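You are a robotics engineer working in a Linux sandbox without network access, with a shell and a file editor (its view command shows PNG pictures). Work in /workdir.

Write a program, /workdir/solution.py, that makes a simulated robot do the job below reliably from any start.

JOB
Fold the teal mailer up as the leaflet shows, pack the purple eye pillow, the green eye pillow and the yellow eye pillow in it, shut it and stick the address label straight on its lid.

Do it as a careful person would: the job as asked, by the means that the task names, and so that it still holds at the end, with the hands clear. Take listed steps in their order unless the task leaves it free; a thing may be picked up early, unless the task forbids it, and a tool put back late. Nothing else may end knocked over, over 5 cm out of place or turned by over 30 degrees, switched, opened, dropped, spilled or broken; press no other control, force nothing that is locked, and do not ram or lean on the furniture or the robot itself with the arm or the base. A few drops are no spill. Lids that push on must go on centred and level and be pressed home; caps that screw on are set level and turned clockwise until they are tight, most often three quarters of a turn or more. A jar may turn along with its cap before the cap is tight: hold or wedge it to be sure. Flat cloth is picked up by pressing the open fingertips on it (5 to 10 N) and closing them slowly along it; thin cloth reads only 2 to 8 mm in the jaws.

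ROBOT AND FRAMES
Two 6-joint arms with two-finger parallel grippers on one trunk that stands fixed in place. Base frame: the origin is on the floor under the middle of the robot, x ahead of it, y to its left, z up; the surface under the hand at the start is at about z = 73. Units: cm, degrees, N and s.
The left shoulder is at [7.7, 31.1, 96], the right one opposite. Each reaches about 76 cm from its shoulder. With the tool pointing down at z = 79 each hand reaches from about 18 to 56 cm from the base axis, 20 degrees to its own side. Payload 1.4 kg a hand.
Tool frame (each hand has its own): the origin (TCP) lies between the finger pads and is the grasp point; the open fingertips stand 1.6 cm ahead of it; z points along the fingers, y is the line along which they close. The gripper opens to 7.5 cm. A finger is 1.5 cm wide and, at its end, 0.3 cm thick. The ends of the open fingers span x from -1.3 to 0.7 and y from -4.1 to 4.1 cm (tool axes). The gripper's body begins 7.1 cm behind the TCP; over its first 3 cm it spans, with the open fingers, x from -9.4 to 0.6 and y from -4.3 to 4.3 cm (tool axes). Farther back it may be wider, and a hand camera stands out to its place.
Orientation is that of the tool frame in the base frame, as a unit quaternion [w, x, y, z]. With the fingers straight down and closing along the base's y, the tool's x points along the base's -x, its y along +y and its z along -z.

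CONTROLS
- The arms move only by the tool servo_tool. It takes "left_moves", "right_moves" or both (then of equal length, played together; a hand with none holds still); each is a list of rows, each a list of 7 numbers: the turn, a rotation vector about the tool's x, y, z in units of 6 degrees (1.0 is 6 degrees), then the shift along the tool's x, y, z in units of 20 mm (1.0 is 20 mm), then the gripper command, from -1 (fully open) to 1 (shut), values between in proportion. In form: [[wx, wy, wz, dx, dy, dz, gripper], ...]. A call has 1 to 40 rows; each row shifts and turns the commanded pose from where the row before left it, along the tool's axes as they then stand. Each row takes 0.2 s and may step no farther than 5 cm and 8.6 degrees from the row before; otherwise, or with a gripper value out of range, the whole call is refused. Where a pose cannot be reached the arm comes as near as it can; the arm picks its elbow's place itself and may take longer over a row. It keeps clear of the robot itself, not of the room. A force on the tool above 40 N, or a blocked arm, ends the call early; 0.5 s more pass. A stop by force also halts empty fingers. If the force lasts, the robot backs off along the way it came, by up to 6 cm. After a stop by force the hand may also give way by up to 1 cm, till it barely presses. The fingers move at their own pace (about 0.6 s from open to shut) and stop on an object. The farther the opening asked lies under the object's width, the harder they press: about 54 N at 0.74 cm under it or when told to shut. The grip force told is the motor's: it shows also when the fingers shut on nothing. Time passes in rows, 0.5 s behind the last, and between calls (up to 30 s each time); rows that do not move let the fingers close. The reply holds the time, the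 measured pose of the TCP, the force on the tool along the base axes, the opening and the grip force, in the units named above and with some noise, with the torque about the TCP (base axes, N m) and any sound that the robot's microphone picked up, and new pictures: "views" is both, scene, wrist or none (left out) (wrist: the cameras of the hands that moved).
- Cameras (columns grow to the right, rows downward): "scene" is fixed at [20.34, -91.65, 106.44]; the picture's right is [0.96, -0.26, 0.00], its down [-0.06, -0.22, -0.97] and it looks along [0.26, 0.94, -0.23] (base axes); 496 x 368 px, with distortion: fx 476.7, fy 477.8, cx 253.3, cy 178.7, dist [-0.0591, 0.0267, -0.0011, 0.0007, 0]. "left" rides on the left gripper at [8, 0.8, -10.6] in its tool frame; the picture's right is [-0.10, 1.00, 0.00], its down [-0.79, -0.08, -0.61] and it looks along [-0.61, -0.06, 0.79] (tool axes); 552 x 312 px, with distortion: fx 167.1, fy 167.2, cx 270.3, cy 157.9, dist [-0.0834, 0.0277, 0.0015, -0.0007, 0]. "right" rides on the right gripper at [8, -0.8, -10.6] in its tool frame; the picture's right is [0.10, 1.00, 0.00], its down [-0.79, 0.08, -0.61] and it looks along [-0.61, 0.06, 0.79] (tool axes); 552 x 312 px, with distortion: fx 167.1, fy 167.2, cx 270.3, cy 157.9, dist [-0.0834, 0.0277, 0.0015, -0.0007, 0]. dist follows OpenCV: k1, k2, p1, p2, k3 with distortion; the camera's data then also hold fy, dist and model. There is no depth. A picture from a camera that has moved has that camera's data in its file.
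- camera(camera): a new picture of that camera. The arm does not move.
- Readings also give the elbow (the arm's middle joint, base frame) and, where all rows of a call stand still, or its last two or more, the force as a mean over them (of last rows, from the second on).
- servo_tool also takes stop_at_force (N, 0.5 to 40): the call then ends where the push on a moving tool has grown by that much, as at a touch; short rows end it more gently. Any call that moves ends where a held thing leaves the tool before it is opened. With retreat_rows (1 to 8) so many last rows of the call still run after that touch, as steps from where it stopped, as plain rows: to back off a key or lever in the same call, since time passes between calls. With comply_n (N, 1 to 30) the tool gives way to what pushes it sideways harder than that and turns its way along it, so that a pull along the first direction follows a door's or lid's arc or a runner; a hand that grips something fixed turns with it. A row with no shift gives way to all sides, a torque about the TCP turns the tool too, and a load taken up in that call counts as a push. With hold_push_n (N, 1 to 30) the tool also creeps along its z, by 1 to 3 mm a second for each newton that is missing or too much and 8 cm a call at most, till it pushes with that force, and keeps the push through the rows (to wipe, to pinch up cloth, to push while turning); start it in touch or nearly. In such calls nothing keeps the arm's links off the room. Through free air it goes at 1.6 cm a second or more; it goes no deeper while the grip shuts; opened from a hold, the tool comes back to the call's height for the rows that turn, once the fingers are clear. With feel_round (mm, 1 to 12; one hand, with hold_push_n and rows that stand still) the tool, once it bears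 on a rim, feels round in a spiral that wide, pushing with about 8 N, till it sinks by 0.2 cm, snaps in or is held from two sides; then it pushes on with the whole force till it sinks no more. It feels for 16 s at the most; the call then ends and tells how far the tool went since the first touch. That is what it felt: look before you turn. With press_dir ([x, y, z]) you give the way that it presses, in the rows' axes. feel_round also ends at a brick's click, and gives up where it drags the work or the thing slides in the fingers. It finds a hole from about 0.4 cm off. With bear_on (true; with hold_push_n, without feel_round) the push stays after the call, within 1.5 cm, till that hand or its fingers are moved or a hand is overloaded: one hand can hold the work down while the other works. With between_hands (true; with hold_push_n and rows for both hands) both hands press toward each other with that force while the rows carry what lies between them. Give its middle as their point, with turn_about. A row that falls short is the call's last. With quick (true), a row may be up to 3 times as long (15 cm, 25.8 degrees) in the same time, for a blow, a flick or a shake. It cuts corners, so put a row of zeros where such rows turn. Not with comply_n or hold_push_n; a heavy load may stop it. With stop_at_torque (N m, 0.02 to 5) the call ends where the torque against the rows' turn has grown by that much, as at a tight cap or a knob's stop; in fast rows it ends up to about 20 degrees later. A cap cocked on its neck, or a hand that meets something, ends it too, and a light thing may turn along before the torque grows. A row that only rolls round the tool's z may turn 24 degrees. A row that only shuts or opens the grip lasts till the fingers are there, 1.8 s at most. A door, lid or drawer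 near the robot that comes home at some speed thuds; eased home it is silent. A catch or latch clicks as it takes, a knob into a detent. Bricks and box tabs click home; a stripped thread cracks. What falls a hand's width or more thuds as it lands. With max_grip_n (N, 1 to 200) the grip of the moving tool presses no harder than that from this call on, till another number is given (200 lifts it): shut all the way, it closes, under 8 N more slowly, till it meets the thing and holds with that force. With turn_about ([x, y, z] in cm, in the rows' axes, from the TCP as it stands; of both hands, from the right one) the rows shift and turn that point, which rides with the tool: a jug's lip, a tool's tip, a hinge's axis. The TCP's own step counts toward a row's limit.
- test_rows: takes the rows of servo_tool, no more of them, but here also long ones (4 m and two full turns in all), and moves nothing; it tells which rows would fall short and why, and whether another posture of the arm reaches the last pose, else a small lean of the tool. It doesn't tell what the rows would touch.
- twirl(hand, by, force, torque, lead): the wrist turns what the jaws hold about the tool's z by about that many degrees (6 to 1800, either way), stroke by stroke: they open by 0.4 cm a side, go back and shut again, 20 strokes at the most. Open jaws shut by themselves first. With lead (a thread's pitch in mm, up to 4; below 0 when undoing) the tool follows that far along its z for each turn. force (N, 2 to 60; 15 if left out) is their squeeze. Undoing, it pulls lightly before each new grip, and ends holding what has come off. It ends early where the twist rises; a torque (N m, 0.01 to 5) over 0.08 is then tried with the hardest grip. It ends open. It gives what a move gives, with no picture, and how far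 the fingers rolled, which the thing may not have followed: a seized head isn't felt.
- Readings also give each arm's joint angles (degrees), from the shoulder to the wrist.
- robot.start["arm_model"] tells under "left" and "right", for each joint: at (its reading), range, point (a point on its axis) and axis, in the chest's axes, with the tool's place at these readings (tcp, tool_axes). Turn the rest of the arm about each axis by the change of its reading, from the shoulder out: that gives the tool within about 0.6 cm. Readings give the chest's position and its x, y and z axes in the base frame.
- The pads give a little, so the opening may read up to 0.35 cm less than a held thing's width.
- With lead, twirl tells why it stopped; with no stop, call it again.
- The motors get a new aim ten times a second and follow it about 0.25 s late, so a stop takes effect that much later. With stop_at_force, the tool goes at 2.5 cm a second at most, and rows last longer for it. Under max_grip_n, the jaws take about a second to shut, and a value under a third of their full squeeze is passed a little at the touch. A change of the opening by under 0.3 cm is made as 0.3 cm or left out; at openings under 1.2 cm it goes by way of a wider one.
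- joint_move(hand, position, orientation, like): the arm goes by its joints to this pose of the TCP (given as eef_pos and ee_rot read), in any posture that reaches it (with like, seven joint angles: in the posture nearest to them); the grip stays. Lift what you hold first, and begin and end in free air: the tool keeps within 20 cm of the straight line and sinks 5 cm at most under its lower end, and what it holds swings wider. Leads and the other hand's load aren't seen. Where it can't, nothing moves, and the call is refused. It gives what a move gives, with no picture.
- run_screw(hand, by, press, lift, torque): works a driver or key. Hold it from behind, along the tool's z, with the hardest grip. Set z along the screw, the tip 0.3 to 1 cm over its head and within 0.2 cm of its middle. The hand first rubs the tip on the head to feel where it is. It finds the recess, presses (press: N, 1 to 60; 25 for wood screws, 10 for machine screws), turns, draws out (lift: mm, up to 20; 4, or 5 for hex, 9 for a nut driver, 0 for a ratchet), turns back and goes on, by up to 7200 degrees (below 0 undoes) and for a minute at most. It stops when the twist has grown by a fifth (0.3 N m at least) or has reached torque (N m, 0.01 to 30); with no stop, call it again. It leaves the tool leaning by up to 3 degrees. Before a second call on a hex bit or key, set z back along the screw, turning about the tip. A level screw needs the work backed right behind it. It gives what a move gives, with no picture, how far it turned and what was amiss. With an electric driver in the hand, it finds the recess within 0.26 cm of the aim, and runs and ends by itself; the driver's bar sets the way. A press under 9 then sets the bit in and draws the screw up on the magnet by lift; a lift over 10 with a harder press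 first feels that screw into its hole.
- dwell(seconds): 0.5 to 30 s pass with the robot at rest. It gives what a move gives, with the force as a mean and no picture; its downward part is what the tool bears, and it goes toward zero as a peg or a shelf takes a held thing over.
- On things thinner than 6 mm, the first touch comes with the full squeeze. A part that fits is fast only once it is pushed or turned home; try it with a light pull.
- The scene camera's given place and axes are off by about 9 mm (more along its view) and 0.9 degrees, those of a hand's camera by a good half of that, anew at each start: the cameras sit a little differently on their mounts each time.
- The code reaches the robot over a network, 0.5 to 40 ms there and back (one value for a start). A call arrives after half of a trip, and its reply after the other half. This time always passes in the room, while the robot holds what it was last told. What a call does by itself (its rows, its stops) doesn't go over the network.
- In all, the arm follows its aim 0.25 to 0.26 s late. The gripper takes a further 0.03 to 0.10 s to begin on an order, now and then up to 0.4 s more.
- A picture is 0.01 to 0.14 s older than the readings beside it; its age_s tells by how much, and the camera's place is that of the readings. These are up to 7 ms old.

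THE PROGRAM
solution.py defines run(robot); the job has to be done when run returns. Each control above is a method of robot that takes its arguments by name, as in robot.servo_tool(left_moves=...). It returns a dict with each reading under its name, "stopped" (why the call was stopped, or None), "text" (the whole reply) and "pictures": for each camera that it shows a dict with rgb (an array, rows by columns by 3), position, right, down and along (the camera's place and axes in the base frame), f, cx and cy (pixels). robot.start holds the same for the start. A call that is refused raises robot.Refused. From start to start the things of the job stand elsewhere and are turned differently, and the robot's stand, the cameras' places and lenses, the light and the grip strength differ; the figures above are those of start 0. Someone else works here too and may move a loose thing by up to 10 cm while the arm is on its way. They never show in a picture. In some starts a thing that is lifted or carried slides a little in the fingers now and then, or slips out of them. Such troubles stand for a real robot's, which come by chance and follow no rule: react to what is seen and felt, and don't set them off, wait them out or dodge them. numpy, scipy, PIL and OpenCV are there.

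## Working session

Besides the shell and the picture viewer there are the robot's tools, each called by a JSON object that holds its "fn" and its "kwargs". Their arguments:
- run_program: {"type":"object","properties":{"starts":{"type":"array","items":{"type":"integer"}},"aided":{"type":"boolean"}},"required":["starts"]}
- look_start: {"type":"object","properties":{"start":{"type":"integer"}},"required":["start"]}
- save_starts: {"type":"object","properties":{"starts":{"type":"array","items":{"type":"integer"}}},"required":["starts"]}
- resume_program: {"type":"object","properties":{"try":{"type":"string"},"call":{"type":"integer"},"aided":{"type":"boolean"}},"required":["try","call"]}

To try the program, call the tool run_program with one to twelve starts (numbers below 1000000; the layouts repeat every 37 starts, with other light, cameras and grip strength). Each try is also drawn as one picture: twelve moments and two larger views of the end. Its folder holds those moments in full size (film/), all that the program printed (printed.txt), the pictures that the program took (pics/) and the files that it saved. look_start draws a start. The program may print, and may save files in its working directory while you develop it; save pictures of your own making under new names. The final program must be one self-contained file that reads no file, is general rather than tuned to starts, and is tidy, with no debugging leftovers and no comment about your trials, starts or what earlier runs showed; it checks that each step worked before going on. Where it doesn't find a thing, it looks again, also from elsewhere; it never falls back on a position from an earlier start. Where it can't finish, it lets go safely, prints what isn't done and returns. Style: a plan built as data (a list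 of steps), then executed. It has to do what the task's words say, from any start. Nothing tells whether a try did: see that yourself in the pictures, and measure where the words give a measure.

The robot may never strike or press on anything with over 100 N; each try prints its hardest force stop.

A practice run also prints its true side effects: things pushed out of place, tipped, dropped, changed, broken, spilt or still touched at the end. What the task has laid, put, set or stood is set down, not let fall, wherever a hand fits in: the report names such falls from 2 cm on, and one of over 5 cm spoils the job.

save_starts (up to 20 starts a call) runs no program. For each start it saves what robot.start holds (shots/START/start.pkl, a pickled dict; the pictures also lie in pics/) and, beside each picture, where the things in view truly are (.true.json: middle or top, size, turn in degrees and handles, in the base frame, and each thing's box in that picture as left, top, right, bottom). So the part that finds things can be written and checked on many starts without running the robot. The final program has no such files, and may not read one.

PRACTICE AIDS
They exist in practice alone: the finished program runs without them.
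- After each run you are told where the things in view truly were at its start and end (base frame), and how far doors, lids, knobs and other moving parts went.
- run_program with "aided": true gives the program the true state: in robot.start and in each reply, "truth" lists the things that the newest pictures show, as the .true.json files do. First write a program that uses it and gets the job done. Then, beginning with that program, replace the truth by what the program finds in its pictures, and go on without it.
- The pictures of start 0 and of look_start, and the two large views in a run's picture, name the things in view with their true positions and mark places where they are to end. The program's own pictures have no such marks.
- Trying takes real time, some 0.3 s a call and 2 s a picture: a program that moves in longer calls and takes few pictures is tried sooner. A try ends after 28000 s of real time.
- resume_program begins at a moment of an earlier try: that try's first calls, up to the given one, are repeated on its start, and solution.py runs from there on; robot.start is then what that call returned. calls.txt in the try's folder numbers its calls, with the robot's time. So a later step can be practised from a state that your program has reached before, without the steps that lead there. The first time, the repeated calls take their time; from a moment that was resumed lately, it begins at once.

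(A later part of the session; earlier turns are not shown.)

View /workdir/runs/139_start228/film.png

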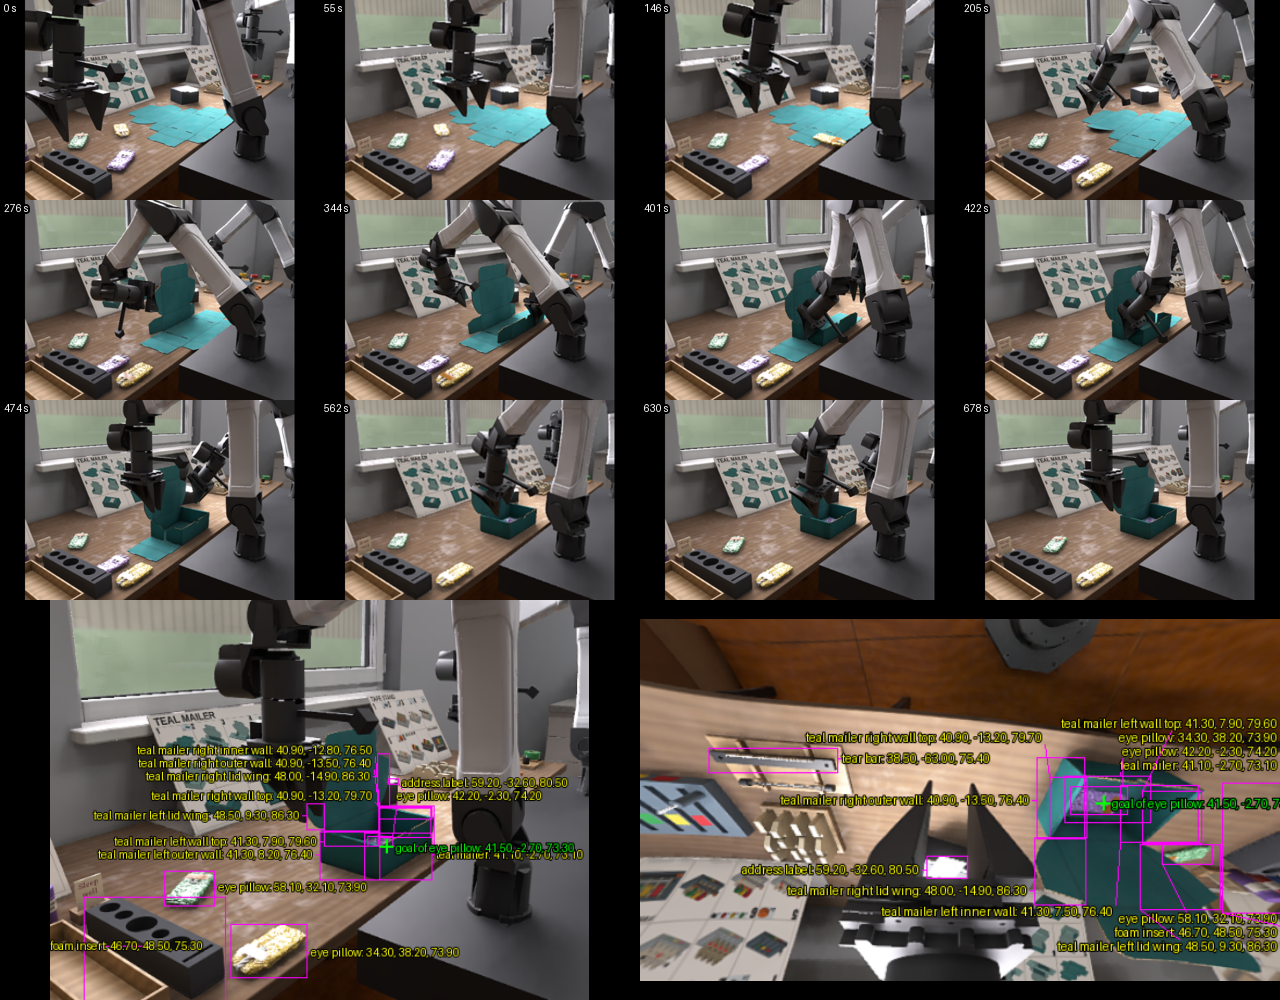

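```bash
cd /workdir && tail -75 runs/139_start228/calls.txt | cut -c1-190; ls runs/139_start228/pics | grep png | tail -30 | tr '\n' ' '
```

```text
369 577.4 s servo_tool
370 578.9 s servo_tool
371 581.2 s servo_tool
372 581.2 s camera
373 582.7 s servo_tool
374 582.7 s camera
375 584.1 s servo_tool
376 584.1 s camera
377 585.6 s servo_tool
378 585.6 s camera
379 588.8 s servo_tool
380 588.8 s camera
381 590.4 s servo_tool
382 590.4 s camera
383 593.7 s servo_tool
384 595.3 s servo_tool
385 595.3 s camera
386 595.3 s camera
387 595.3 s camera
388 596.9 s servo_tool
389 596.9 s camera
390 596.9 s camera
391 600.0 s servo_tool
392 600.0 s camera
393 604.0 s servo_tool
394 605.5 s servo_tool
395 605.5 s camera
396 608.4 s servo_tool
397 608.4 s camera
398 608.5 s camera
399 612.2 s servo_tool
400 612.2 s camera
401 617.1 s servo_tool
402 617.1 s camera
403 619.3 s servo_tool
404 619.3 s camera
405 621.9 s servo_tool
406 621.9 s camera
407 625.9 s servo_tool
408 627.4 s dwell
409 628.1 s joint_move
410 628.8 s joint_move
411 629.6 s servo_tool
412 630.3 s servo_tool
413 630.3 s camera
414 630.3 s camera
415 630.3 s camera
416 631.9 s servo_tool
417 631.9 s camera
418 631.9 s camera
419 635.2 s servo_tool
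420 635.2 s camera
421 636.9 s servo_tool
422 637.6 s servo_tool
423 644.5 s servo_tool
424 645.5 s servo_tool
425 647.0 s servo_tool
426 648.8 s servo_tool
427 651.3 s servo_tool
428 651.3 s camera
429 652.9 s servo_tool
430 652.9 s camera
431 654.3 s servo_tool
432 654.3 s camera
433 655.9 s servo_tool
434 655.9 s camera
435 660.1 s servo_tool
436 660.1 s camera
437 661.3 s servo_tool
438 661.3 s camera
439 670.2 s servo_tool
440 672.7 s servo_tool
441 672.7 s camera
442 676.2 s servo_tool
443 677.7 s servo_tool
404_left.png 406_left.png 408_left.png 410_left.png 414_left.png 415_right.png 416_scene.png 418_left.png 419_scene.png 421_left.png 424_left.png 426_left.png 427_scene.png 429_left.png 431_left.png 433_left.png 435_left.png 442_left.png 443_right.png 444_scene.png 446_left.png 447_scene.png 449_left.png 457_left.png 459_left.png 461_left.png 463_left.png 465_left.png 467_left.png 471_left.png 
```

```bash
cd /workdir && cat src/7b_moves.py; ls runs/139_start223/pics | grep png | tail -24 | tr '\n' ' '
```

```text
# ---------------------------------------------------------------- getting about

def hover(way, up):
    """Above a waypoint, with the fingers nearer to plumb."""
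    return way.slack(up * EZ, R=from_rotvec(.4 * np.cross(way.R[:, 2], -EZ)) @ way.R)


def home(h):
    return Way(vec(31, 33 * SIDE[h], 93), DOWN)


class Worker:
    """Moves the hands round the things on the table and keeps track of the card."""

    def __init__(self, robot):
        self.driver = Driver(robot)
        self.eyes, self.arm, self.way = Eyes(self.driver), self.driver.arm, self.driver.way
        self.card, self.unsure, self.rivals = None, {}, []
        self.blocks, self.sites, self.held, self.edge = {}, {}, {}, 0

    def move(self, h, *ways, **options):
        self.driver.move({h: list(ways)}, **options)

    def room(self, h, Q, opening, card, fingers):
        """Room to spare at each posture."""
        other = self.arm[OTHER[h]].balls(self.driver.aim[OTHER[h]], self.way[OTHER[h]].o)
        return np.min(list(clearance(self.arm[h].balls(Q, opening), other, card, self.blocks, fingers).values()), 0)

    def rooms(self, h, ways, card=None, fingers=False):
        """Room to spare at each waypoint, counting that of the joints too."""
        Q = self.arm[h].solve(np.array([w.point() for w in ways]), np.array([w.R for w in ways]))
        pressing = Q + [self.arm[h].sag(q, way, 1) for q, way in zip(Q, ways)]
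        return np.min([self.room(h, Q, ways[0].o or 0, card, fingers), (Arm.margin(Q) - 4) / 3,
                       clearance(self.arm[h].balls(pressing, 0))['shelf'] + 1.2], 0)

    def choose(self, h, make, *choices, **obstacles):
        """The first choice for which the waypoints that `make` gives have room, or else the roomiest; and its room."""
        options = sorted(itertools.product(*map(enumerate, choices)), key=lambda o: sum(rank for rank, _ in o))
        options = [[value for _, value in option] for option in options]
        rooms = self.rooms(h, [way for option in options for way in make(*option)], **obstacles)
        rooms = np.minimum(rooms.reshape(len(options), -1).min(1), .2)
        return options[rooms.argmax()], rooms.max()

    def route(self, h, goal, opening):
        """Postures that lead to the goal round the card, the other things and the other arm."""
        arm, start, card = self.arm[h], self.driver.aim[h], self.card and self.card.raised()

        def room(Q):
            tips = arm.balls(Q, opening)[0][..., 2].min(-1) - TABLE - 1
            return np.minimum(self.room(h, Q, opening, card, fingers=True), tips)

        def lack(vias):
            stops = [start, *vias, goal]
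            Q = np.vstack([np.linspace(a, b, int(np.abs(b - a).max() / 3) + 2) for a, b in zip(stops, stops[1:])])
            away = norm(arm.true(Q)[0][:, None] - places)
            return (np.minimum((at_ends - .3 + .2 * away).min(1), 1.5) - room(Q)).max()

        at_ends, places = room(np.array([start, goal])), arm.true(np.array([start, goal]))[0]
        random, best = np.random.default_rng(0), (lack([]), [])
        for i in range(240):
            if best[0] <= 0:
                break
            vias = []
            for t in [random.uniform(.2, .8)] if i % 2 else (.1, .9):
                p, R = arm.true(start + t * (goal - start))
                aside = vec(-4, 3 * SIDE[h], 6) + 5 * random.normal(size=3)
                vias.append(arm.solve(p + aside * min(.4 + i / 30, 1.5), R))
            if arm.margin(np.array(vias)).min() > 3:
                best = min(best, (lack(vias), vias), key=lambda found: found[0])
        if best[0] > 2.5:
            raise Trouble(f'no free way for the {h} hand')
        return best[1]

    def go(self, h, way):
        """Travel through free air."""
        self.driver.set_offset(h, ZERO)
        vias = self.route(h, self.arm[h].joints(way), max(way.o or 0, self.way[h].o))
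        vias = [Way(*self.arm[h].true(q), way.o, joint=True) for q in vias]
        self.move(h, *vias, way.but(joint=True), speed=24, turn=42)

    def lift(self, h, shift):
        self.move(h, self.way[h].slack(), self.way[h].slack(shift), speed=14)

    def home(self, *hands):
        for h in hands:
            self.go(h, home(h))

    def accept(self, h):
        """Let a hand that has taken hold of something stay where it has got to."""
        way = self.way[h]
        self.move(h, way.but((self.driver.point(h, way.at) - way.p) * (1, 1, 0)))

    def require(self, condition, trouble):
        if not condition:
            raise Trouble(trouble)

    def gap(self, h, expected):
        """The opening of a hand."""
        return self.driver.opening(h)

    def require_grip(self, h, what, thickness=.3, tolerance=.2):
        self.require(abs(self.gap(h, thickness) - thickness) < tolerance, f'the {h} hand does not hold the {what}')

    def require_bent(self, name, low, high=180):
        angle = self.card.angle[name]
        self.require(low <= angle <= high, f'the {name} panel stands at {angle:.0f} degrees')

    def let_go(self, h):
        """Open a hand a little and draw it back along its fingers, or upwards if there is no room for that."""
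        way = self.way[h].slack()
        self.move(h, way)
        if self.driver.opening(h) < 2.5:
            way = way.but(o=2.5)
            self.move(h, way, hold=2, grip=200)
        (up, back), _ = self.choose(h, lambda up, back: [way.but(back * unit(up * EZ - way.R[:, 2]))],
                                    (0, 1, 4), (8, 5))
        self.move(h, way.but(back * unit(up * EZ - way.R[:, 2])), speed=8)

    def free_hands(self):
        """Take the hands off the card, however they hold it."""
        for h in sorted(HANDS, key=lambda h: norm(self.way[h].F)):
            near = cKDTree(self.card.cloud()).query(self.driver.point(h, tip()))[0] < 5 if self.card else False
            if near and h not in self.held:
                self.let_go(h)

    def give_up(self):
        """Let go of everything and take the hands away, as far as that can be done."""
        self.held.clear()
        for action in (self.free_hands, *(lambda h=h: self.go(h, home(h).but(o=3)) for h in HANDS)):
            with contextlib.suppress(Trouble, self.driver.robot.Refused):
                action()

    def recover(self):
        self.free_hands()
        if self.held:
            self.home(LEFT)
        elif self.card:
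            self.unsure = {name: 12 for name in self.unsure}
            self.inspect(*HANDS)

    def expect(self, angles, doubt=10, *rivals):
        """The next look starts from these angles, and also from any rivals."""
        self.card, self.rivals = self.card.copy(angles=angles), self.rivals + list(rivals)
        self.unsure.update(dict.fromkeys(angles, doubt))

    def views(self, *cameras):
        return [self.eyes.view(self.eyes.shoot(camera)) for camera in cameras]

    def look(self, *hands, aim=None, places=()):
        """Fit the card to new pictures; tells whether it was seen. The hand `aim` learns how far off it stands."""
        views = self.views(*hands, SCENE)
        guesses = [self.card, *(self.card.copy(angles=angles) for angles in self.rivals), *map(self.card.copy, places)]
        fit = track(guesses, views, self.unsure)
        if fit.matched < 30 or fit.share < .5:
            return False
        self.card = self.card.copy(fit.card.place(), {name: fit.card.angle[name] for name in self.unsure})
        self.rivals = []
        self.unsure = {name: 3 if name in ('front', 'back', 'lid') else min(fit.doubt[name], 6) for name in self.unsure}
        if aim:
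            error, eye = fit.errors[hands.index(aim)], views[hands.index(aim)].p
            offset = error[:3] + np.cross(np.radians(error[3:]), self.driver.point(aim, tip()) - eye)
            self.driver.set_offset(aim, np.clip(offset, -.5, .5))
        return True

    def approach(self, h, make):
        """Go to the waypoint that `make` gives and look at the card; follow it if it has been moved."""
        for _ in range(3):
            before = make()
            self.go(h, before)
            if not self.look(h, aim=h):
                self.inspect(h)
                self.go(h, make())
                return
            if norm(make().p - before.p) < 1.5:
                return

    def see_card(self, h):
        if not self.look(h):
            self.inspect(h)

    def inspect(self, *hands):
        """Look at the card from one place after another until it is seen."""
        for u, v, z, tilt, lean in ((-9, 19, 15, -20, 20), (-12, 10, 20, -25, 5), (0, 27, 20, 0, 35)):
            for h in hands:
                place = np.maximum(self.card.at(u, SIDE[h] * v, z), (29, -50, 0))
                self.go(h, Way(place, self.card.ori(tilt, SIDE[h] * lean)))
            if self.look(*hands):
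                return
        raise Trouble('the mailer is not in sight')


541_right.png 544_right.png 545_scene.png 563_left.png 564_scene.png 565_left.png 568_left.png 569_right.png 570_scene.png 578_left.png 579_scene.png 580_left.png 583_left.png 584_right.png 585_scene.png 593_left.png 594_scene.png 595_left.png 598_left.png 599_right.png 600_scene.png 608_left.png 609_scene.png 610_left.png 
```

```bash
cd /workdir && ls runs/139_start228/pics | grep png | tail -50 | tr '\n' ' '; python3 - <<'E'
import cv2,numpy as np,glob
d='/workdir/runs/139_start228/pics/'
fs=sorted(glob.glob(d+'*left.png'))[-24:]
T=[]
for f in fs:
    im=cv2.resize(cv2.imread(f),(414,234),interpolation=cv2.INTER_AREA); cv2.putText(im,f[-12:-9],(5,18),0,.6,(0,255,255),2); T.append(im)
cv2.imwrite('v/a.png',np.vstack([np.hstack(T[i:i+4]) for i in range(0,24,4)]))
d='/workdir/runs/139_start223/pics/'
fs=sorted(glob.glob(d+'*.png'))[-30:]
print([f.split('/')[-1] for f in fs])
E
```

```text
292_right.png 293_scene.png 298_right.png 299_scene.png 301_right.png 302_scene.png 328_right.png 329_scene.png 339_left.png 340_scene.png 368_left.png 369_scene.png 371_left.png 385_left.png 388_left.png 389_scene.png 391_left.png 393_left.png 400_left.png 402_left.png 404_left.png 406_left.png 408_left.png 410_left.png 414_left.png 415_right.png 416_scene.png 418_left.png 419_scene.png 421_left.png 424_left.png 426_left.png 427_scene.png 429_left.png 431_left.png 433_left.png 435_left.png 442_left.png 443_right.png 444_scene.png 446_left.png 447_scene.png 449_left.png 457_left.png 459_left.png 461_left.png 463_left.png 465_left.png 467_left.png 471_left.png ['520_right.png', '523_right.png', '525_right.png', '527_right.png', '529_right.png', '539_left.png', '541_right.png', '544_right.png', '545_scene.png',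 '563_left.png', '564_scene.png', '565_left.png', '568_left.png', '569_right.png', '570_scene.png', '578_left.png', '579_scene.png', '580_left.png', '583_left.png', '584_right.png', '585_scene.png', '593_left.png', '594_scene.png', '595_left.png', '598_left.png', '599_right.png', '600_scene.png', '608_left.png', '609_scene.png', '610_left.png']
```

View /workdir/v/a.png

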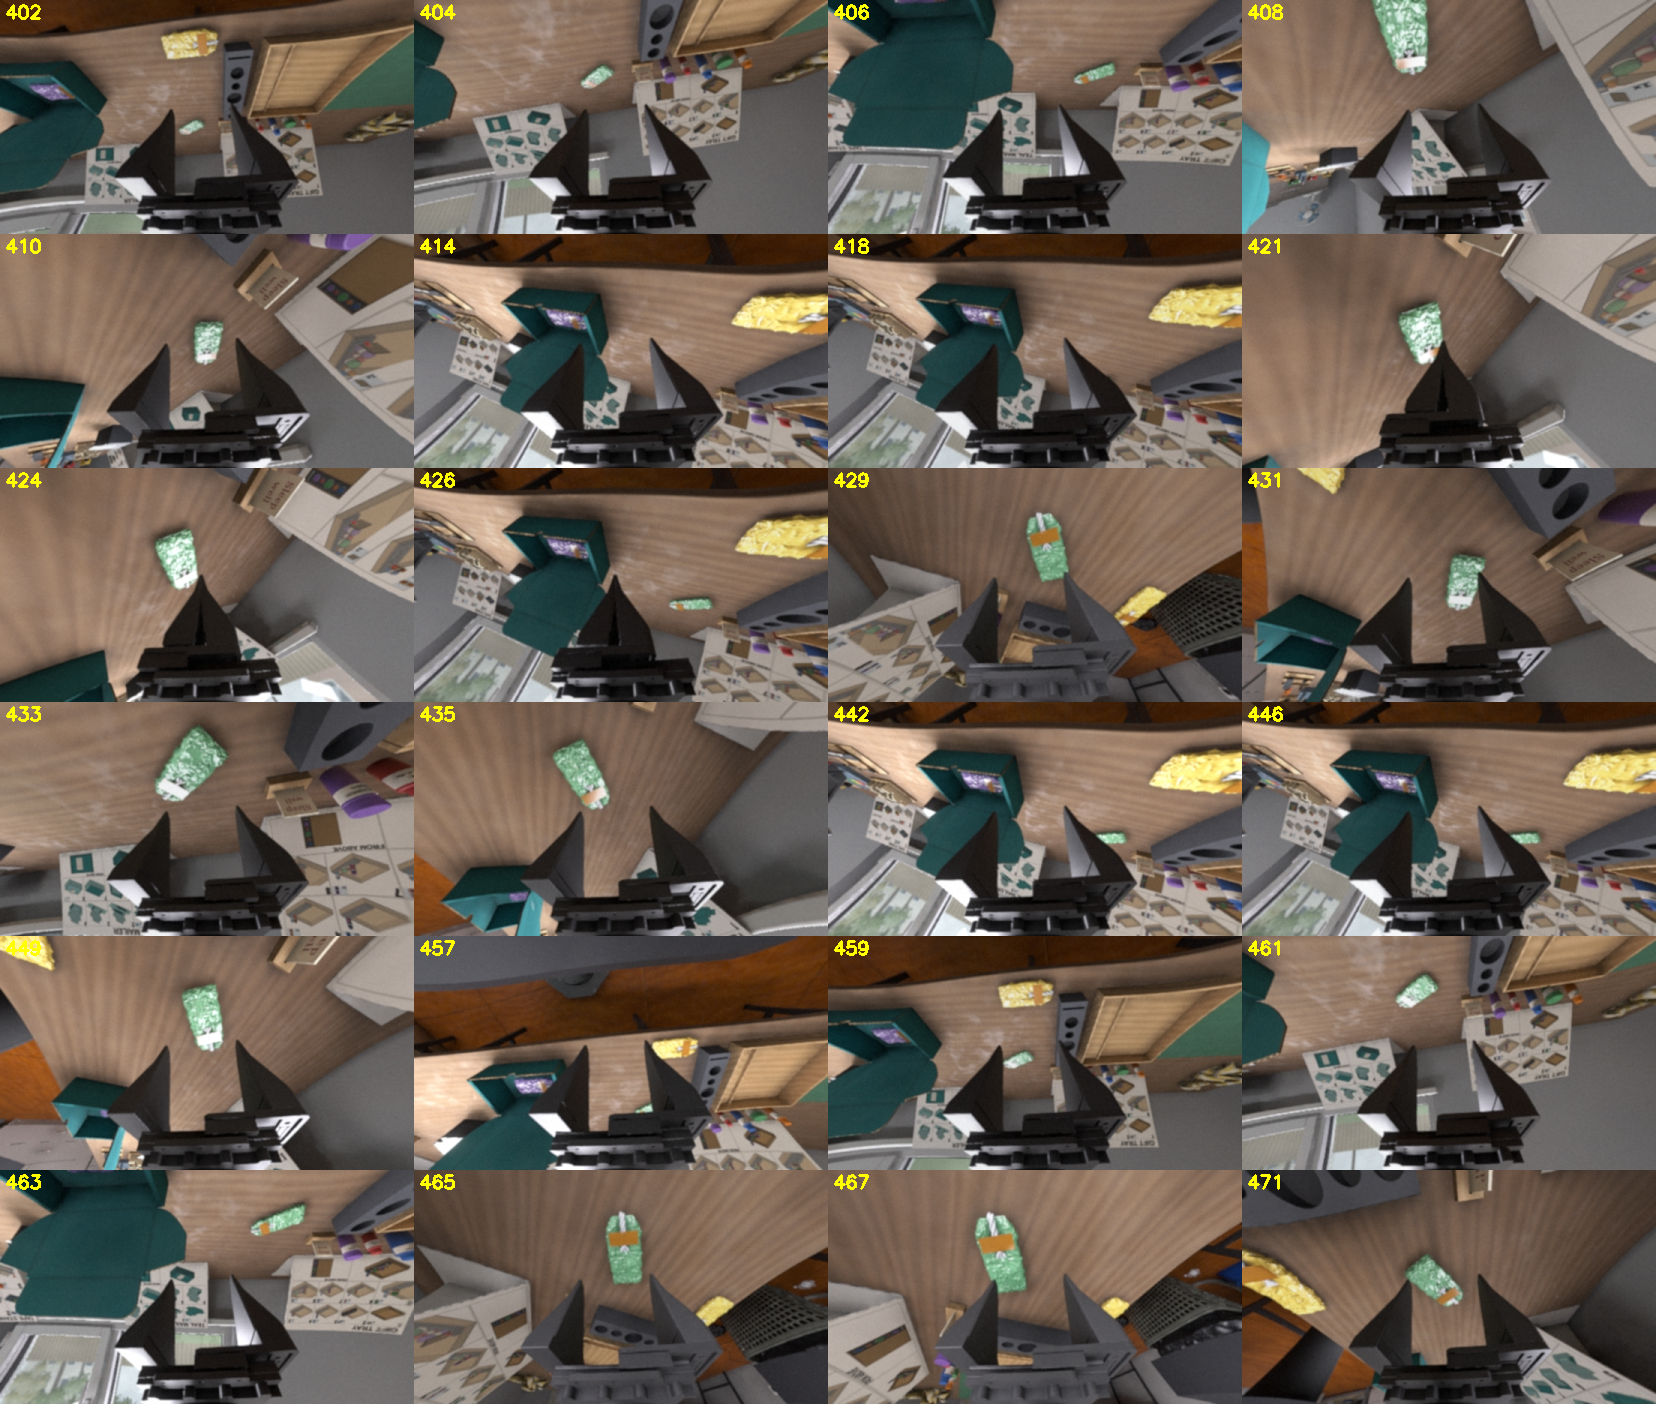

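```bash
cd /workdir && cat refit.py; cat src/5_eyes.py | sed -n 1,140p; cat runs/139_start228/pics/449_left.json | head -c 900
```

```text
"""refit.py RUN_S DEVRUN_S state call... : fit the card to pictures of a final run, with the calibration of a dev run"""
from dev import *; from viz import *; import json,cv2
d='/workdir/runs/'+sys.argv[1].replace('_','_start'); e='/workdir/runs/'+sys.argv[2].replace('_','_start')
job=Dev.__new__(Dev); job.__dict__,_=pickle.load(open(f'{e}/state{int(sys.argv[3]):04d}.pkl','rb'))
def shot(n):
    f=glob.glob(f'{d}/pics/{n:03d}_*.png')[0]; cam=f.split('_')[-1][:-4]; pic=json.load(open(f[:-3]+'json')); pic['rgb']=cv2.imread(f)[...,::-1].copy()
    s=Shot(job.driver,cam,pic)
    if cam!=SCENE:
        eye,axes=given_pose(pic); off,turn=job.eyes.mount[cam]; R=axes@turn.T; s.stand[cam]=(job.arm[cam].inverse(eye-R@off,R),0)
    return s
card=job.card; T=[]
for a in sys.argv[4:]:
    n,*ang=a.split(','); n=int(n); card=card.copy(angles={x.split('=')[0].replace('_',' '):float(x.split('=')[1]) for x in ang})
    s1,s2=shot(n),shot(n+1); s2.stand=s1.stand; views=[job.eyes.view(s1),job.eyes.view(s2)]
    fit=prog._track([card],views,{k:6 for k in NAMES[1:]}) if hasattr(prog,'_track') else track([card],views,{k:6 for k in NAMES[1:]}); card=fit.card
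    print(n,fit.matched,fit.missed,card.place(),' '.join(f'{short(k)}={v:.0f}' for k,v in card.angle.items() if abs(v)>3))
    for v in fit.views: T.append(draw(card,v))
sheet(T,2,(690,390))
# ---------------------------------------------------------------- the cameras

SCENE = 'scene'
UNKNOWNS = {'card': slice(0, 3), LEFT: slice(3, 33), RIGHT: slice(33, 63), SCENE: slice(63, 69)}
MOUNT_SPREAD = np.repeat([.5, .35], 3)
PRIOR = np.r_[3, 3, 6, ERROR_SPREAD, MOUNT_SPREAD, ERROR_SPREAD, MOUNT_SPREAD, [.8] * 3, [.7] * 3]
WOBBLE = {LEFT: pose_spread(.1, .28), RIGHT: pose_spread(.1, .28), SCENE: pose_spread(.02, .02)}
RAIL = vec(*itertools.product([0], (-3, -1.5, 0, 1.5, 3), [-6.4]))  # the fingers' rail, in the way of the hand's camera


def given_pose(picture):
    return vec(*picture['position']), frame(picture['along'], x=picture['right'])


def pose_change(start, end):
    return np.r_[end[0] - start[0], np.degrees(to_rotvec(end[1] @ start[1].T))]


class Shot:
    """A picture, and how the arms stood for it."""

    def __init__(self, driver, camera, picture):
        self.camera, self.picture = camera, picture
        self.stand = {h: (driver.q(h), driver.opening(h)) for h in HANDS}


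class Eyes:
    """Knows where the cameras truly are. It learns that, and the errors of the arms, from shots of the flat card."""

    def __init__(self, driver):
        self.driver, self.mount = driver, {}
        for h in HANDS:
            (p, R), (eye, axes) = driver.reading(h), given_pose(driver.robot.start['pictures'][h])
            self.mount[h] = (eye - p) @ R, R.T @ axes
        self.reset()

    def reset(self):
        self.errors, self.covariance = np.zeros(len(PRIOR)), np.diag(PRIOR ** 2)

    def shoot(self, camera):
        return Shot(self.driver, camera, self.driver.robot.camera(camera=camera)['pictures'][camera])

    def pose(self, shot, errors):
        e = errors[UNKNOWNS[shot.camera]]
        if shot.camera == SCENE:
            (p, R), (offset, turn) = given_pose(shot.picture), (ZERO, np.eye(3))
        else:
            p, R = self.driver.arm[shot.camera].true(shot.stand[shot.camera][0], e[:-6])
            offset, turn = self.mount[shot.camera]
        return p + R @ (offset + e[-6:-3]), R @ from_rotvec(np.radians(e[-3:])) @ turn

    def pose_to_card(self, shot, errors, card):
        """The camera's pose with the card's own error moved over to it."""
        (p, R), back = self.pose(shot, errors), rot(EZ, -errors[2])
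        return card.centre + back @ (p - card.centre - vec(*errors[:2], 0)), back @ R

    def slopes(self, shot, pose):
        """A pose that depends on the errors, and its derivatives."""
        now, H = pose(self.errors), np.zeros((6, len(PRIOR)))
        for i in np.r_[UNKNOWNS['card'], UNKNOWNS[shot.camera]]:
            H[:, i] = pose_change(now, pose(self.errors + .01 * np.eye(len(PRIOR))[i])) * 100
        return now, H

    def view(self, shot, card=None):
        """The shot with its camera's pose: in the base frame or, while calibrating, relative to the card."""
        now, H = self.slopes(shot, lambda e: self.pose_to_card(shot, e, card) if card else self.pose(shot, e))
        balls = []
        for h, (q, opening) in shot.stand.items():
            balls.append(self.driver.arm[h].balls(q, opening)[:2])
            if h == shot.camera:
                p, R = self.driver.arm[h].true(q)
                centres = np.r_[(balls[-1][0] - p) @ R, RAIL] - self.mount[h][0] - self.errors[UNKNOWNS[h]][-6:-3]
                balls[-1] = now[0] + centres @ self.mount[h][1] @ now[1].T, np.r_[balls[-1][1], [.6] * len(RAIL)]
        balls = [np.concatenate(column) for column in zip(*balls)]
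        stretched = 1 if shot.camera == SCENE else ramp(shot.stand[shot.camera][0][2], 25, 12, 55, 1)
        return View(shot.picture, *now, H @ self.covariance @ H.T + stretched * WOBBLE[shot.camera], balls)

    def measure(self, shot, card):
        """Where a shot was taken from, going by the card's edges, and how much that tells; None if none are seen."""
        fit = Fit(card, [self.view(shot, card)], card_spread(.001, .001))
        told = fit.information[-6:, -6:]
        told = np.linalg.solve(np.eye(6) + told @ WOBBLE[shot.camera], told)
        return (shot, (fit.views[0].p, fit.views[0].R), told) if fit.matched > 25 and fit.share > .6 else None

    def solve(self, measures, card, rounds):
        """Update the errors from these measures; gives how far each of them is off, in squared spreads."""
        for _ in range(rounds):
            told_all, pull, misses = np.diag(PRIOR ** -2), -self.errors / PRIOR ** 2, []
            for shot, seen, told in measures:
                now, H = self.slopes(shot, lambda e: self.pose_to_card(shot, e, card))
                miss = pose_change(now, seen)
                misses.append(miss @ told @ miss)
                weight = 1 / max(1, misses[-1] / 20) ** 2 if rounds > 1 else 1
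                told_all, pull = told_all + weight * H.T @ told @ H, pull + weight * H.T @ told @ miss
            self.covariance = np.linalg.inv(told_all)
            self.errors = self.errors + self.covariance @ pull
        for h in HANDS:
            self.driver.recalibrate(h, self.errors[UNKNOWNS[h]][:-6])
        return vec(*misses)

    def calibrate(self, shots, card):
        """Gives the card's place and, for each shot, whether it agrees with the others."""
        self.reset()
        measures = []
        for shot in shots:
            measures += filter(None, [self.measure(shot, card)])
            self.solve(measures, card, 1)
        self.solve(measures, card, 3)
        measures = list(filter(None, (self.measure(shot, card) for shot in shots)))
        agreeing = [m[0] for m, miss in zip(measures, self.solve(measures, card, 3)) if miss < 30]
        card, self.errors[:3] = card.copy(card.place() + self.errors[:3]), 0
        known = self.covariance[:, :3]
        self.covariance = self.covariance - known @ np.linalg.solve(known[:3], known.T)
        return card, [shot in agreeing for shot in shots]


{"position": [52.52, 40.98, 92.3], "right": [0.9313, 0.3515, -0.0948], "down": [0.3383, -0.7392, 0.5824], "along": [0.1347, -0.5745, -0.8073], "f": 167.1, "cx": 270.3, "cy": 157.9, "fy": 167.2, "dist": [-0.0834, 0.0277, 0.0015, -0.0007, 0], "model": "radial", "age_s": 0.041}
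```

```bash
cd /workdir && python3 - <<'E'
import cv2,numpy as np,glob
d='/workdir/runs/139_start223/pics/'
T=[]
for n in '520_right 523_right 525_right 527_right 529_right 539_left 541_right 544_right 563_left 565_left 580_left 610_left'.split():
    im=cv2.imread(d+n+'.png'); cv2.putText(im,n,(5,18),0,.6,(0,255,255),2); T.append(im)
cv2.imwrite('v/b.png',np.vstack([np.hstack(T[i:i+3]) for i in range(0,12,3)]))
E
```

```text
(no output)
```

View /workdir/v/b.png

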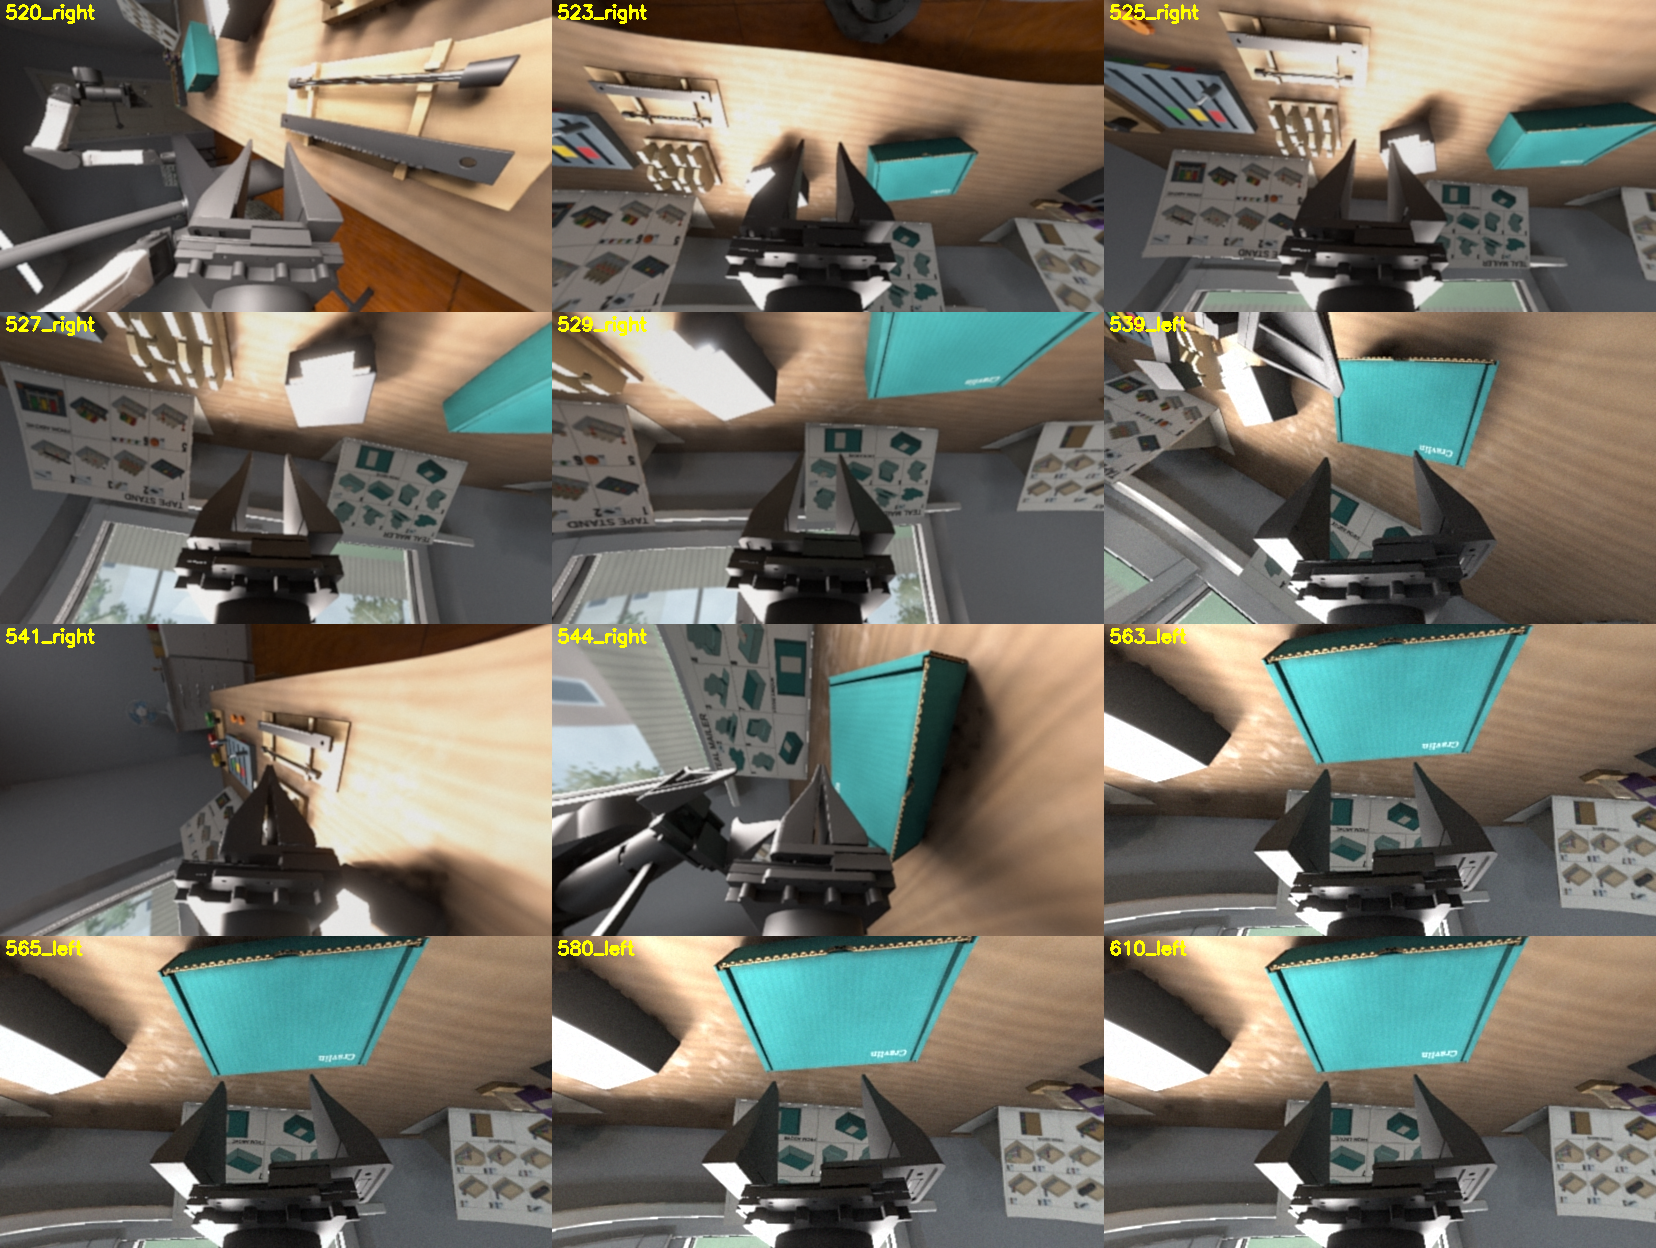

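```bash
cd /workdir && sed -n 1,45p dry.py | cut -c1-220; grep -n "class Driver" -A32 src/2_arms.py; grep -n "class View" -A62 src/4_sight.py; cat world.py | cut -c1-220; ls *.py | tr '\n' ' '
```

```text
import pickle,json,sys,os,runpy
from prog import *
class Mock:
    class Refused(Exception): pass
    def __init__(s,n):
        s.n=n; s.start=pickle.load(open(f'/workdir/shots/{n}/start.pkl','rb'))
        s.c={h:(np.array(s.start[h+'_eef_pos']),Rotation.from_quat(np.roll(s.start[h+'_ee_rot'],-1)).as_matrix()) for h in HANDS}; s.o={h:s.start[h+'_opening'] for h in HANDS}; s.t=0; s.calls=0; s.pics=0
    def reply(s):
        r=dict(stopped=None,text='',clock=round(s.t,1),pictures=s.start['pictures'])
        for h,(p,R) in s.c.items(): r.update({h+'_eef_pos':list(p),h+'_ee_rot':list(np.roll(Rotation.from_matrix(R).as_quat(),1)),h+'_ft_force':[0,0,0],h+'_opening':s.o[h],h+'_grip_force':0})
        return r
    def camera(s,camera): s.pics+=1; return s.reply()
    def dwell(s,seconds): s.t+=seconds; return s.reply()
    def servo_tool(s,left_moves=None,right_moves=None,**k):
        s.calls+=1
        for h,m in(('left',left_moves),('right',right_moves)):
            for w in np.array(m or []):
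                p,R=s.c[h]; assert norm(w[3:6])*2<=5 and norm(w[:3])*6<=8.6
                s.c[h]=(p+R@w[3:6]*2,R@from_rotvec(np.radians(w[:3]*6)));s.o[h]=(1-w[6])*3.75
        s.t+=.5+.2*len(left_moves or right_moves); return s.reply()
if __name__=='__main__':
    os.makedirs('/tmp/mock',exist_ok=True); os.chdir('/tmp/mock')
    runpy.run_path('/workdir/solution.py')['run'](Mock(int(sys.argv[1])))
146:class Driver:
147-    """Leads the arms through waypoints, allowing for their calibration, softness and friction."""
148-
149-    def __init__(self, robot):
150-        self.robot, self.last, self.clicks, self.adrift = robot, robot.start, 0, set()
151-        self.arm = {h: Arm(robot.start['chest position'], h) for h in HANDS}
152-        self.command, self.way, self.aim, self.lead, self.trim = {}, {}, {}, {}, {}
153-        for h in HANDS:
154-            self.restart(h, self.opening(h))
155-
156-    def reading(self, h):
157-        return vec(*self.last[h + '_eef_pos']), Rotation.from_quat(np.roll(self.last[h + '_ee_rot'], -1)).as_matrix()
158-
159-    def q(self, h):
160-        return self.arm[h].inverse(*self.reading(h))
161-
162-    def pose(self, h):
163-        return self.arm[h].true(self.q(h))
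164-
165-    def point(self, h, at):
166-        p, R = self.pose(h)
167-        return p + R @ at
168-
169-    def opening(self, h):
170-        return self.last[h + '_opening']
171-
172-    def force(self, h):
173-        return vec(*self.last[h + '_ft_force'])
174-
175-    def balls(self, h):
176-        return self.arm[h].balls(self.q(h), self.opening(h))
177-
178-    def restart(self, h, opening):
16:class View:
17-    """A picture, its camera's pose, the covariance of that pose and the balls of the robot that may hide things."""
18-
19-    def __init__(self, picture, p, R, covariance, balls):
20-        self.rgb = cv2.GaussianBlur(np.float32(picture['rgb']), (0, 0), .5)
21-        self.focus, self.middle = vec(picture['f'], picture['fy']), vec(picture['cx'], picture['cy'])
22-        self.distortion, self.size = vec(*picture['dist']), vec(*self.rgb.shape[1::-1])
23-        self.p, self.R, self.covariance, self.balls = p, R, covariance, balls
24-        self.coarse = None
25-
26-    def moved(self, error):
27-        view = copy.copy(self)
28-        view.p, view.R = self.p + error[:3], from_rotvec(np.radians(error[3:])) @ self.R
29-        view.coarse = None
30-        return view
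31-
32-    def project(self, points):
33-        X = (points - self.p) @ self.R
34-        x, y = np.moveaxis(X[..., :2] / np.maximum(X[..., 2:], .01), -1, 0)
35-        r, (k1, k2, p1, p2, k3) = np.minimum(x * x + y * y, 6), self.distortion
36-        scale = 1 + r * (k1 + r * (k2 + r * k3))
37-        return np.stack([x * scale + 2 * p1 * x * y + p2 * (r + 2 * x * x),
38-                         y * scale + p1 * (r + 2 * y * y) + 2 * p2 * x * y], -1) * self.focus + self.middle
39-
40-    def rays(self, pixels):
41-        plane = (np.reshape(pixels, (-1, 1, 2)) - self.middle) / self.focus
42-        plane = cv2.undistortPointsIter(plane, np.eye(3), self.distortion, None, None, (3, 40, 1e-9))[:, 0]
43-        return unit(np.c_[plane, np.ones(len(plane))]) @ self.R.T
44-
45-    def hidden(self, rays, distance):
46-        """Whether the robot stands in these rays before that distance."""
47-        centres, radii, distance = self.balls[0] - self.p, self.balls[1] + .4, np.reshape(distance, (-1, 1))
48-        along = rays @ centres.T
49-        near = (along > 0) & (norm(centres) ** 2 - along ** 2 < radii ** 2) & (norm(centres) > radii + 2.5)
50-        at_shelf = self.p + rays * np.maximum((83.4 - self.p[2]) / np.minimum(rays[:, 2:], -1e-3), 0)
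51-        return (near & (along - radii < distance)).any(1) | (at_shelf[:, 0] < 17.5) & (abs(at_shelf[:, 1]) < 42)
52-
53-    def shows(self, points):
54-        pixels = self.project(points)
55-        inside = ((pixels > 4) & (pixels < self.size - 5)).all(-1) & ((points - self.p) @ self.R[:, 2] > 4)
56-        inside[inside] = ~self.hidden(unit(points[inside] - self.p), norm(points[inside] - self.p))
57-        return inside
58-
59-    def evidence(self):
60-        """A coarse fan of rays, each with +1 if it shows teal, -1 if it shows something else, 0 if unknown."""
61-        if self.coarse is None:
62-            step = 3 if self.focus[0] > 250 else 4
63-            pixels = np.mgrid[2:self.size[0] - 2:step, 2:self.size[1] - 2:step].transpose(1, 2, 0)
64-            rgb, rays = sample(self.rgb, pixels).reshape(-1, 3), self.rays(pixels)
65-            vote = np.clip((tealness(rgb) - .14) / .12, -1, 1)
66-            vote[(rgb.min(1) > 235) | (rgb.max(1) < 14) | self.hidden(rays, 999) & (vote < .99)] = 0
67-            self.coarse = rays[vote != 0], vote[vote != 0]
68-        return self.coarse
69-
70-
71-def pierced(corners, eye, rays):
72-    """For each ray from the eye, which of the panels it passes through."""
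73-    spokes = corners - eye
74-    fences = np.cross(spokes, np.roll(spokes, -1, 1))
75-    fences *= np.sign((fences.sum(1) * spokes.mean(1)).sum(-1))[:, None, None]
76-    inside = np.float32(fences.reshape(-1, 3)) @ np.float32(rays.T) >= 0
77-    return inside.reshape(len(corners), 8, -1).all(1).T
78-
from prog import *
import json
def things(n):
    T=[]
    for c in('scene','left','right'):
        for t in json.load(open(f'/workdir/shots/{n}/pics/000_{c}.true.json'))['things']:
            if not any(t['name']==u['name'] and t.get('centre')==u.get('centre') for u in T): T.append(t)
    return T
def world(n):
    T=things(n); m=[t for t in T if t['name']=='teal mailer'][0]; card=Card(*m['centre'][:2],m['yaw']+90); B={}
    for c,t in zip(COLOURS,[t for t in T if t['name']=='eye pillow']): B[c]=Block(t['centre'],wrap(t['yaw']+90,180),PILLOW,0)
    t=[t for t in T if t['name']=='address label'][0]; B['label']=Block(t['centre'],t['yaw']+90,LABEL,2.5); B['feeder']=feeder_under(B['label'])
    F=[t['centre'] for t in T if t['name']=='foam insert']; P=np.array([B[c].centre for c in COLOURS]); L=B['label'].centre
    known={11:(36.7,53.5),13:(36.7,43.5),16:(31.7,43.5),17:(31.7,43.5),4:(41.7,53.5),5:(36.7,53.5),12:(41.7,38.5)}
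    x=min((31.7,36.7,41.7,46.7),key=lambda x:abs(x-(2*(card.centre[0]+2.5)+2*(P[:,0].mean()-6.3)+L[0]-12.4)/5))
    low=max(B[c].centre[1]+abs(sind(B[c].yaw))*5.9+abs(cosd(B[c].yaw))*2.7+3.5 for c in COLOURS)
    y=min([y for y in(38.5,43.5,48.5,53.5,58.5,63.5) if y>low],key=lambda y:abs(y-(card.centre[1]+53+L[1]+85)/2))
    c=F[0] if F else (*known.get(n,(x,y)),75.3)
    B.update(surroundings(B['label'],Block(vec(*c)-.3*EY,0,FOAM)))
    return card,B
_world=world
def world(n):
    import pickle
    card,B=_world(n); p=pickle.load(open(f'/workdir/shots/{n}/start.pkl','rb'))['pictures']['scene']
    B['leaflet']=find_leaflet([View(p,*given_pose(p),None,(np.zeros((1,3)),np.zeros(1)))],card); B['leaflet'].centre[0]-=.3
    return card,B
P.py P6.py R.py X.py Y.py Z.py ba.py bk.py box.py build.py cal.py cal2.py cam.py colfit.py core.py crop.py design.py dev.py dp.py dry.py dry2.py e1.py e2.py e3.py e4.py e5.py e6.py ed.py edge.py ex.py fit.py fitk.py flat.py ft.py ft2.py kin.py labtrack.py lay.py lb.py lib.py lk.py lt.py mock.py mont.py ops.py pins.py pp.py prog.py refit.py show.py solution.py st.py sv.py sv2.py t1.py t10.py t11.py t12.py t13.py t14.py t15.py t16.py t17.py t18.py t19.py t2.py t20.py t21.py t22.py t3.py t4.py t5.py t6.py t7.py t8.py t9.py tab.py tab2.py tips.py tt.py viz.py world.py 
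```

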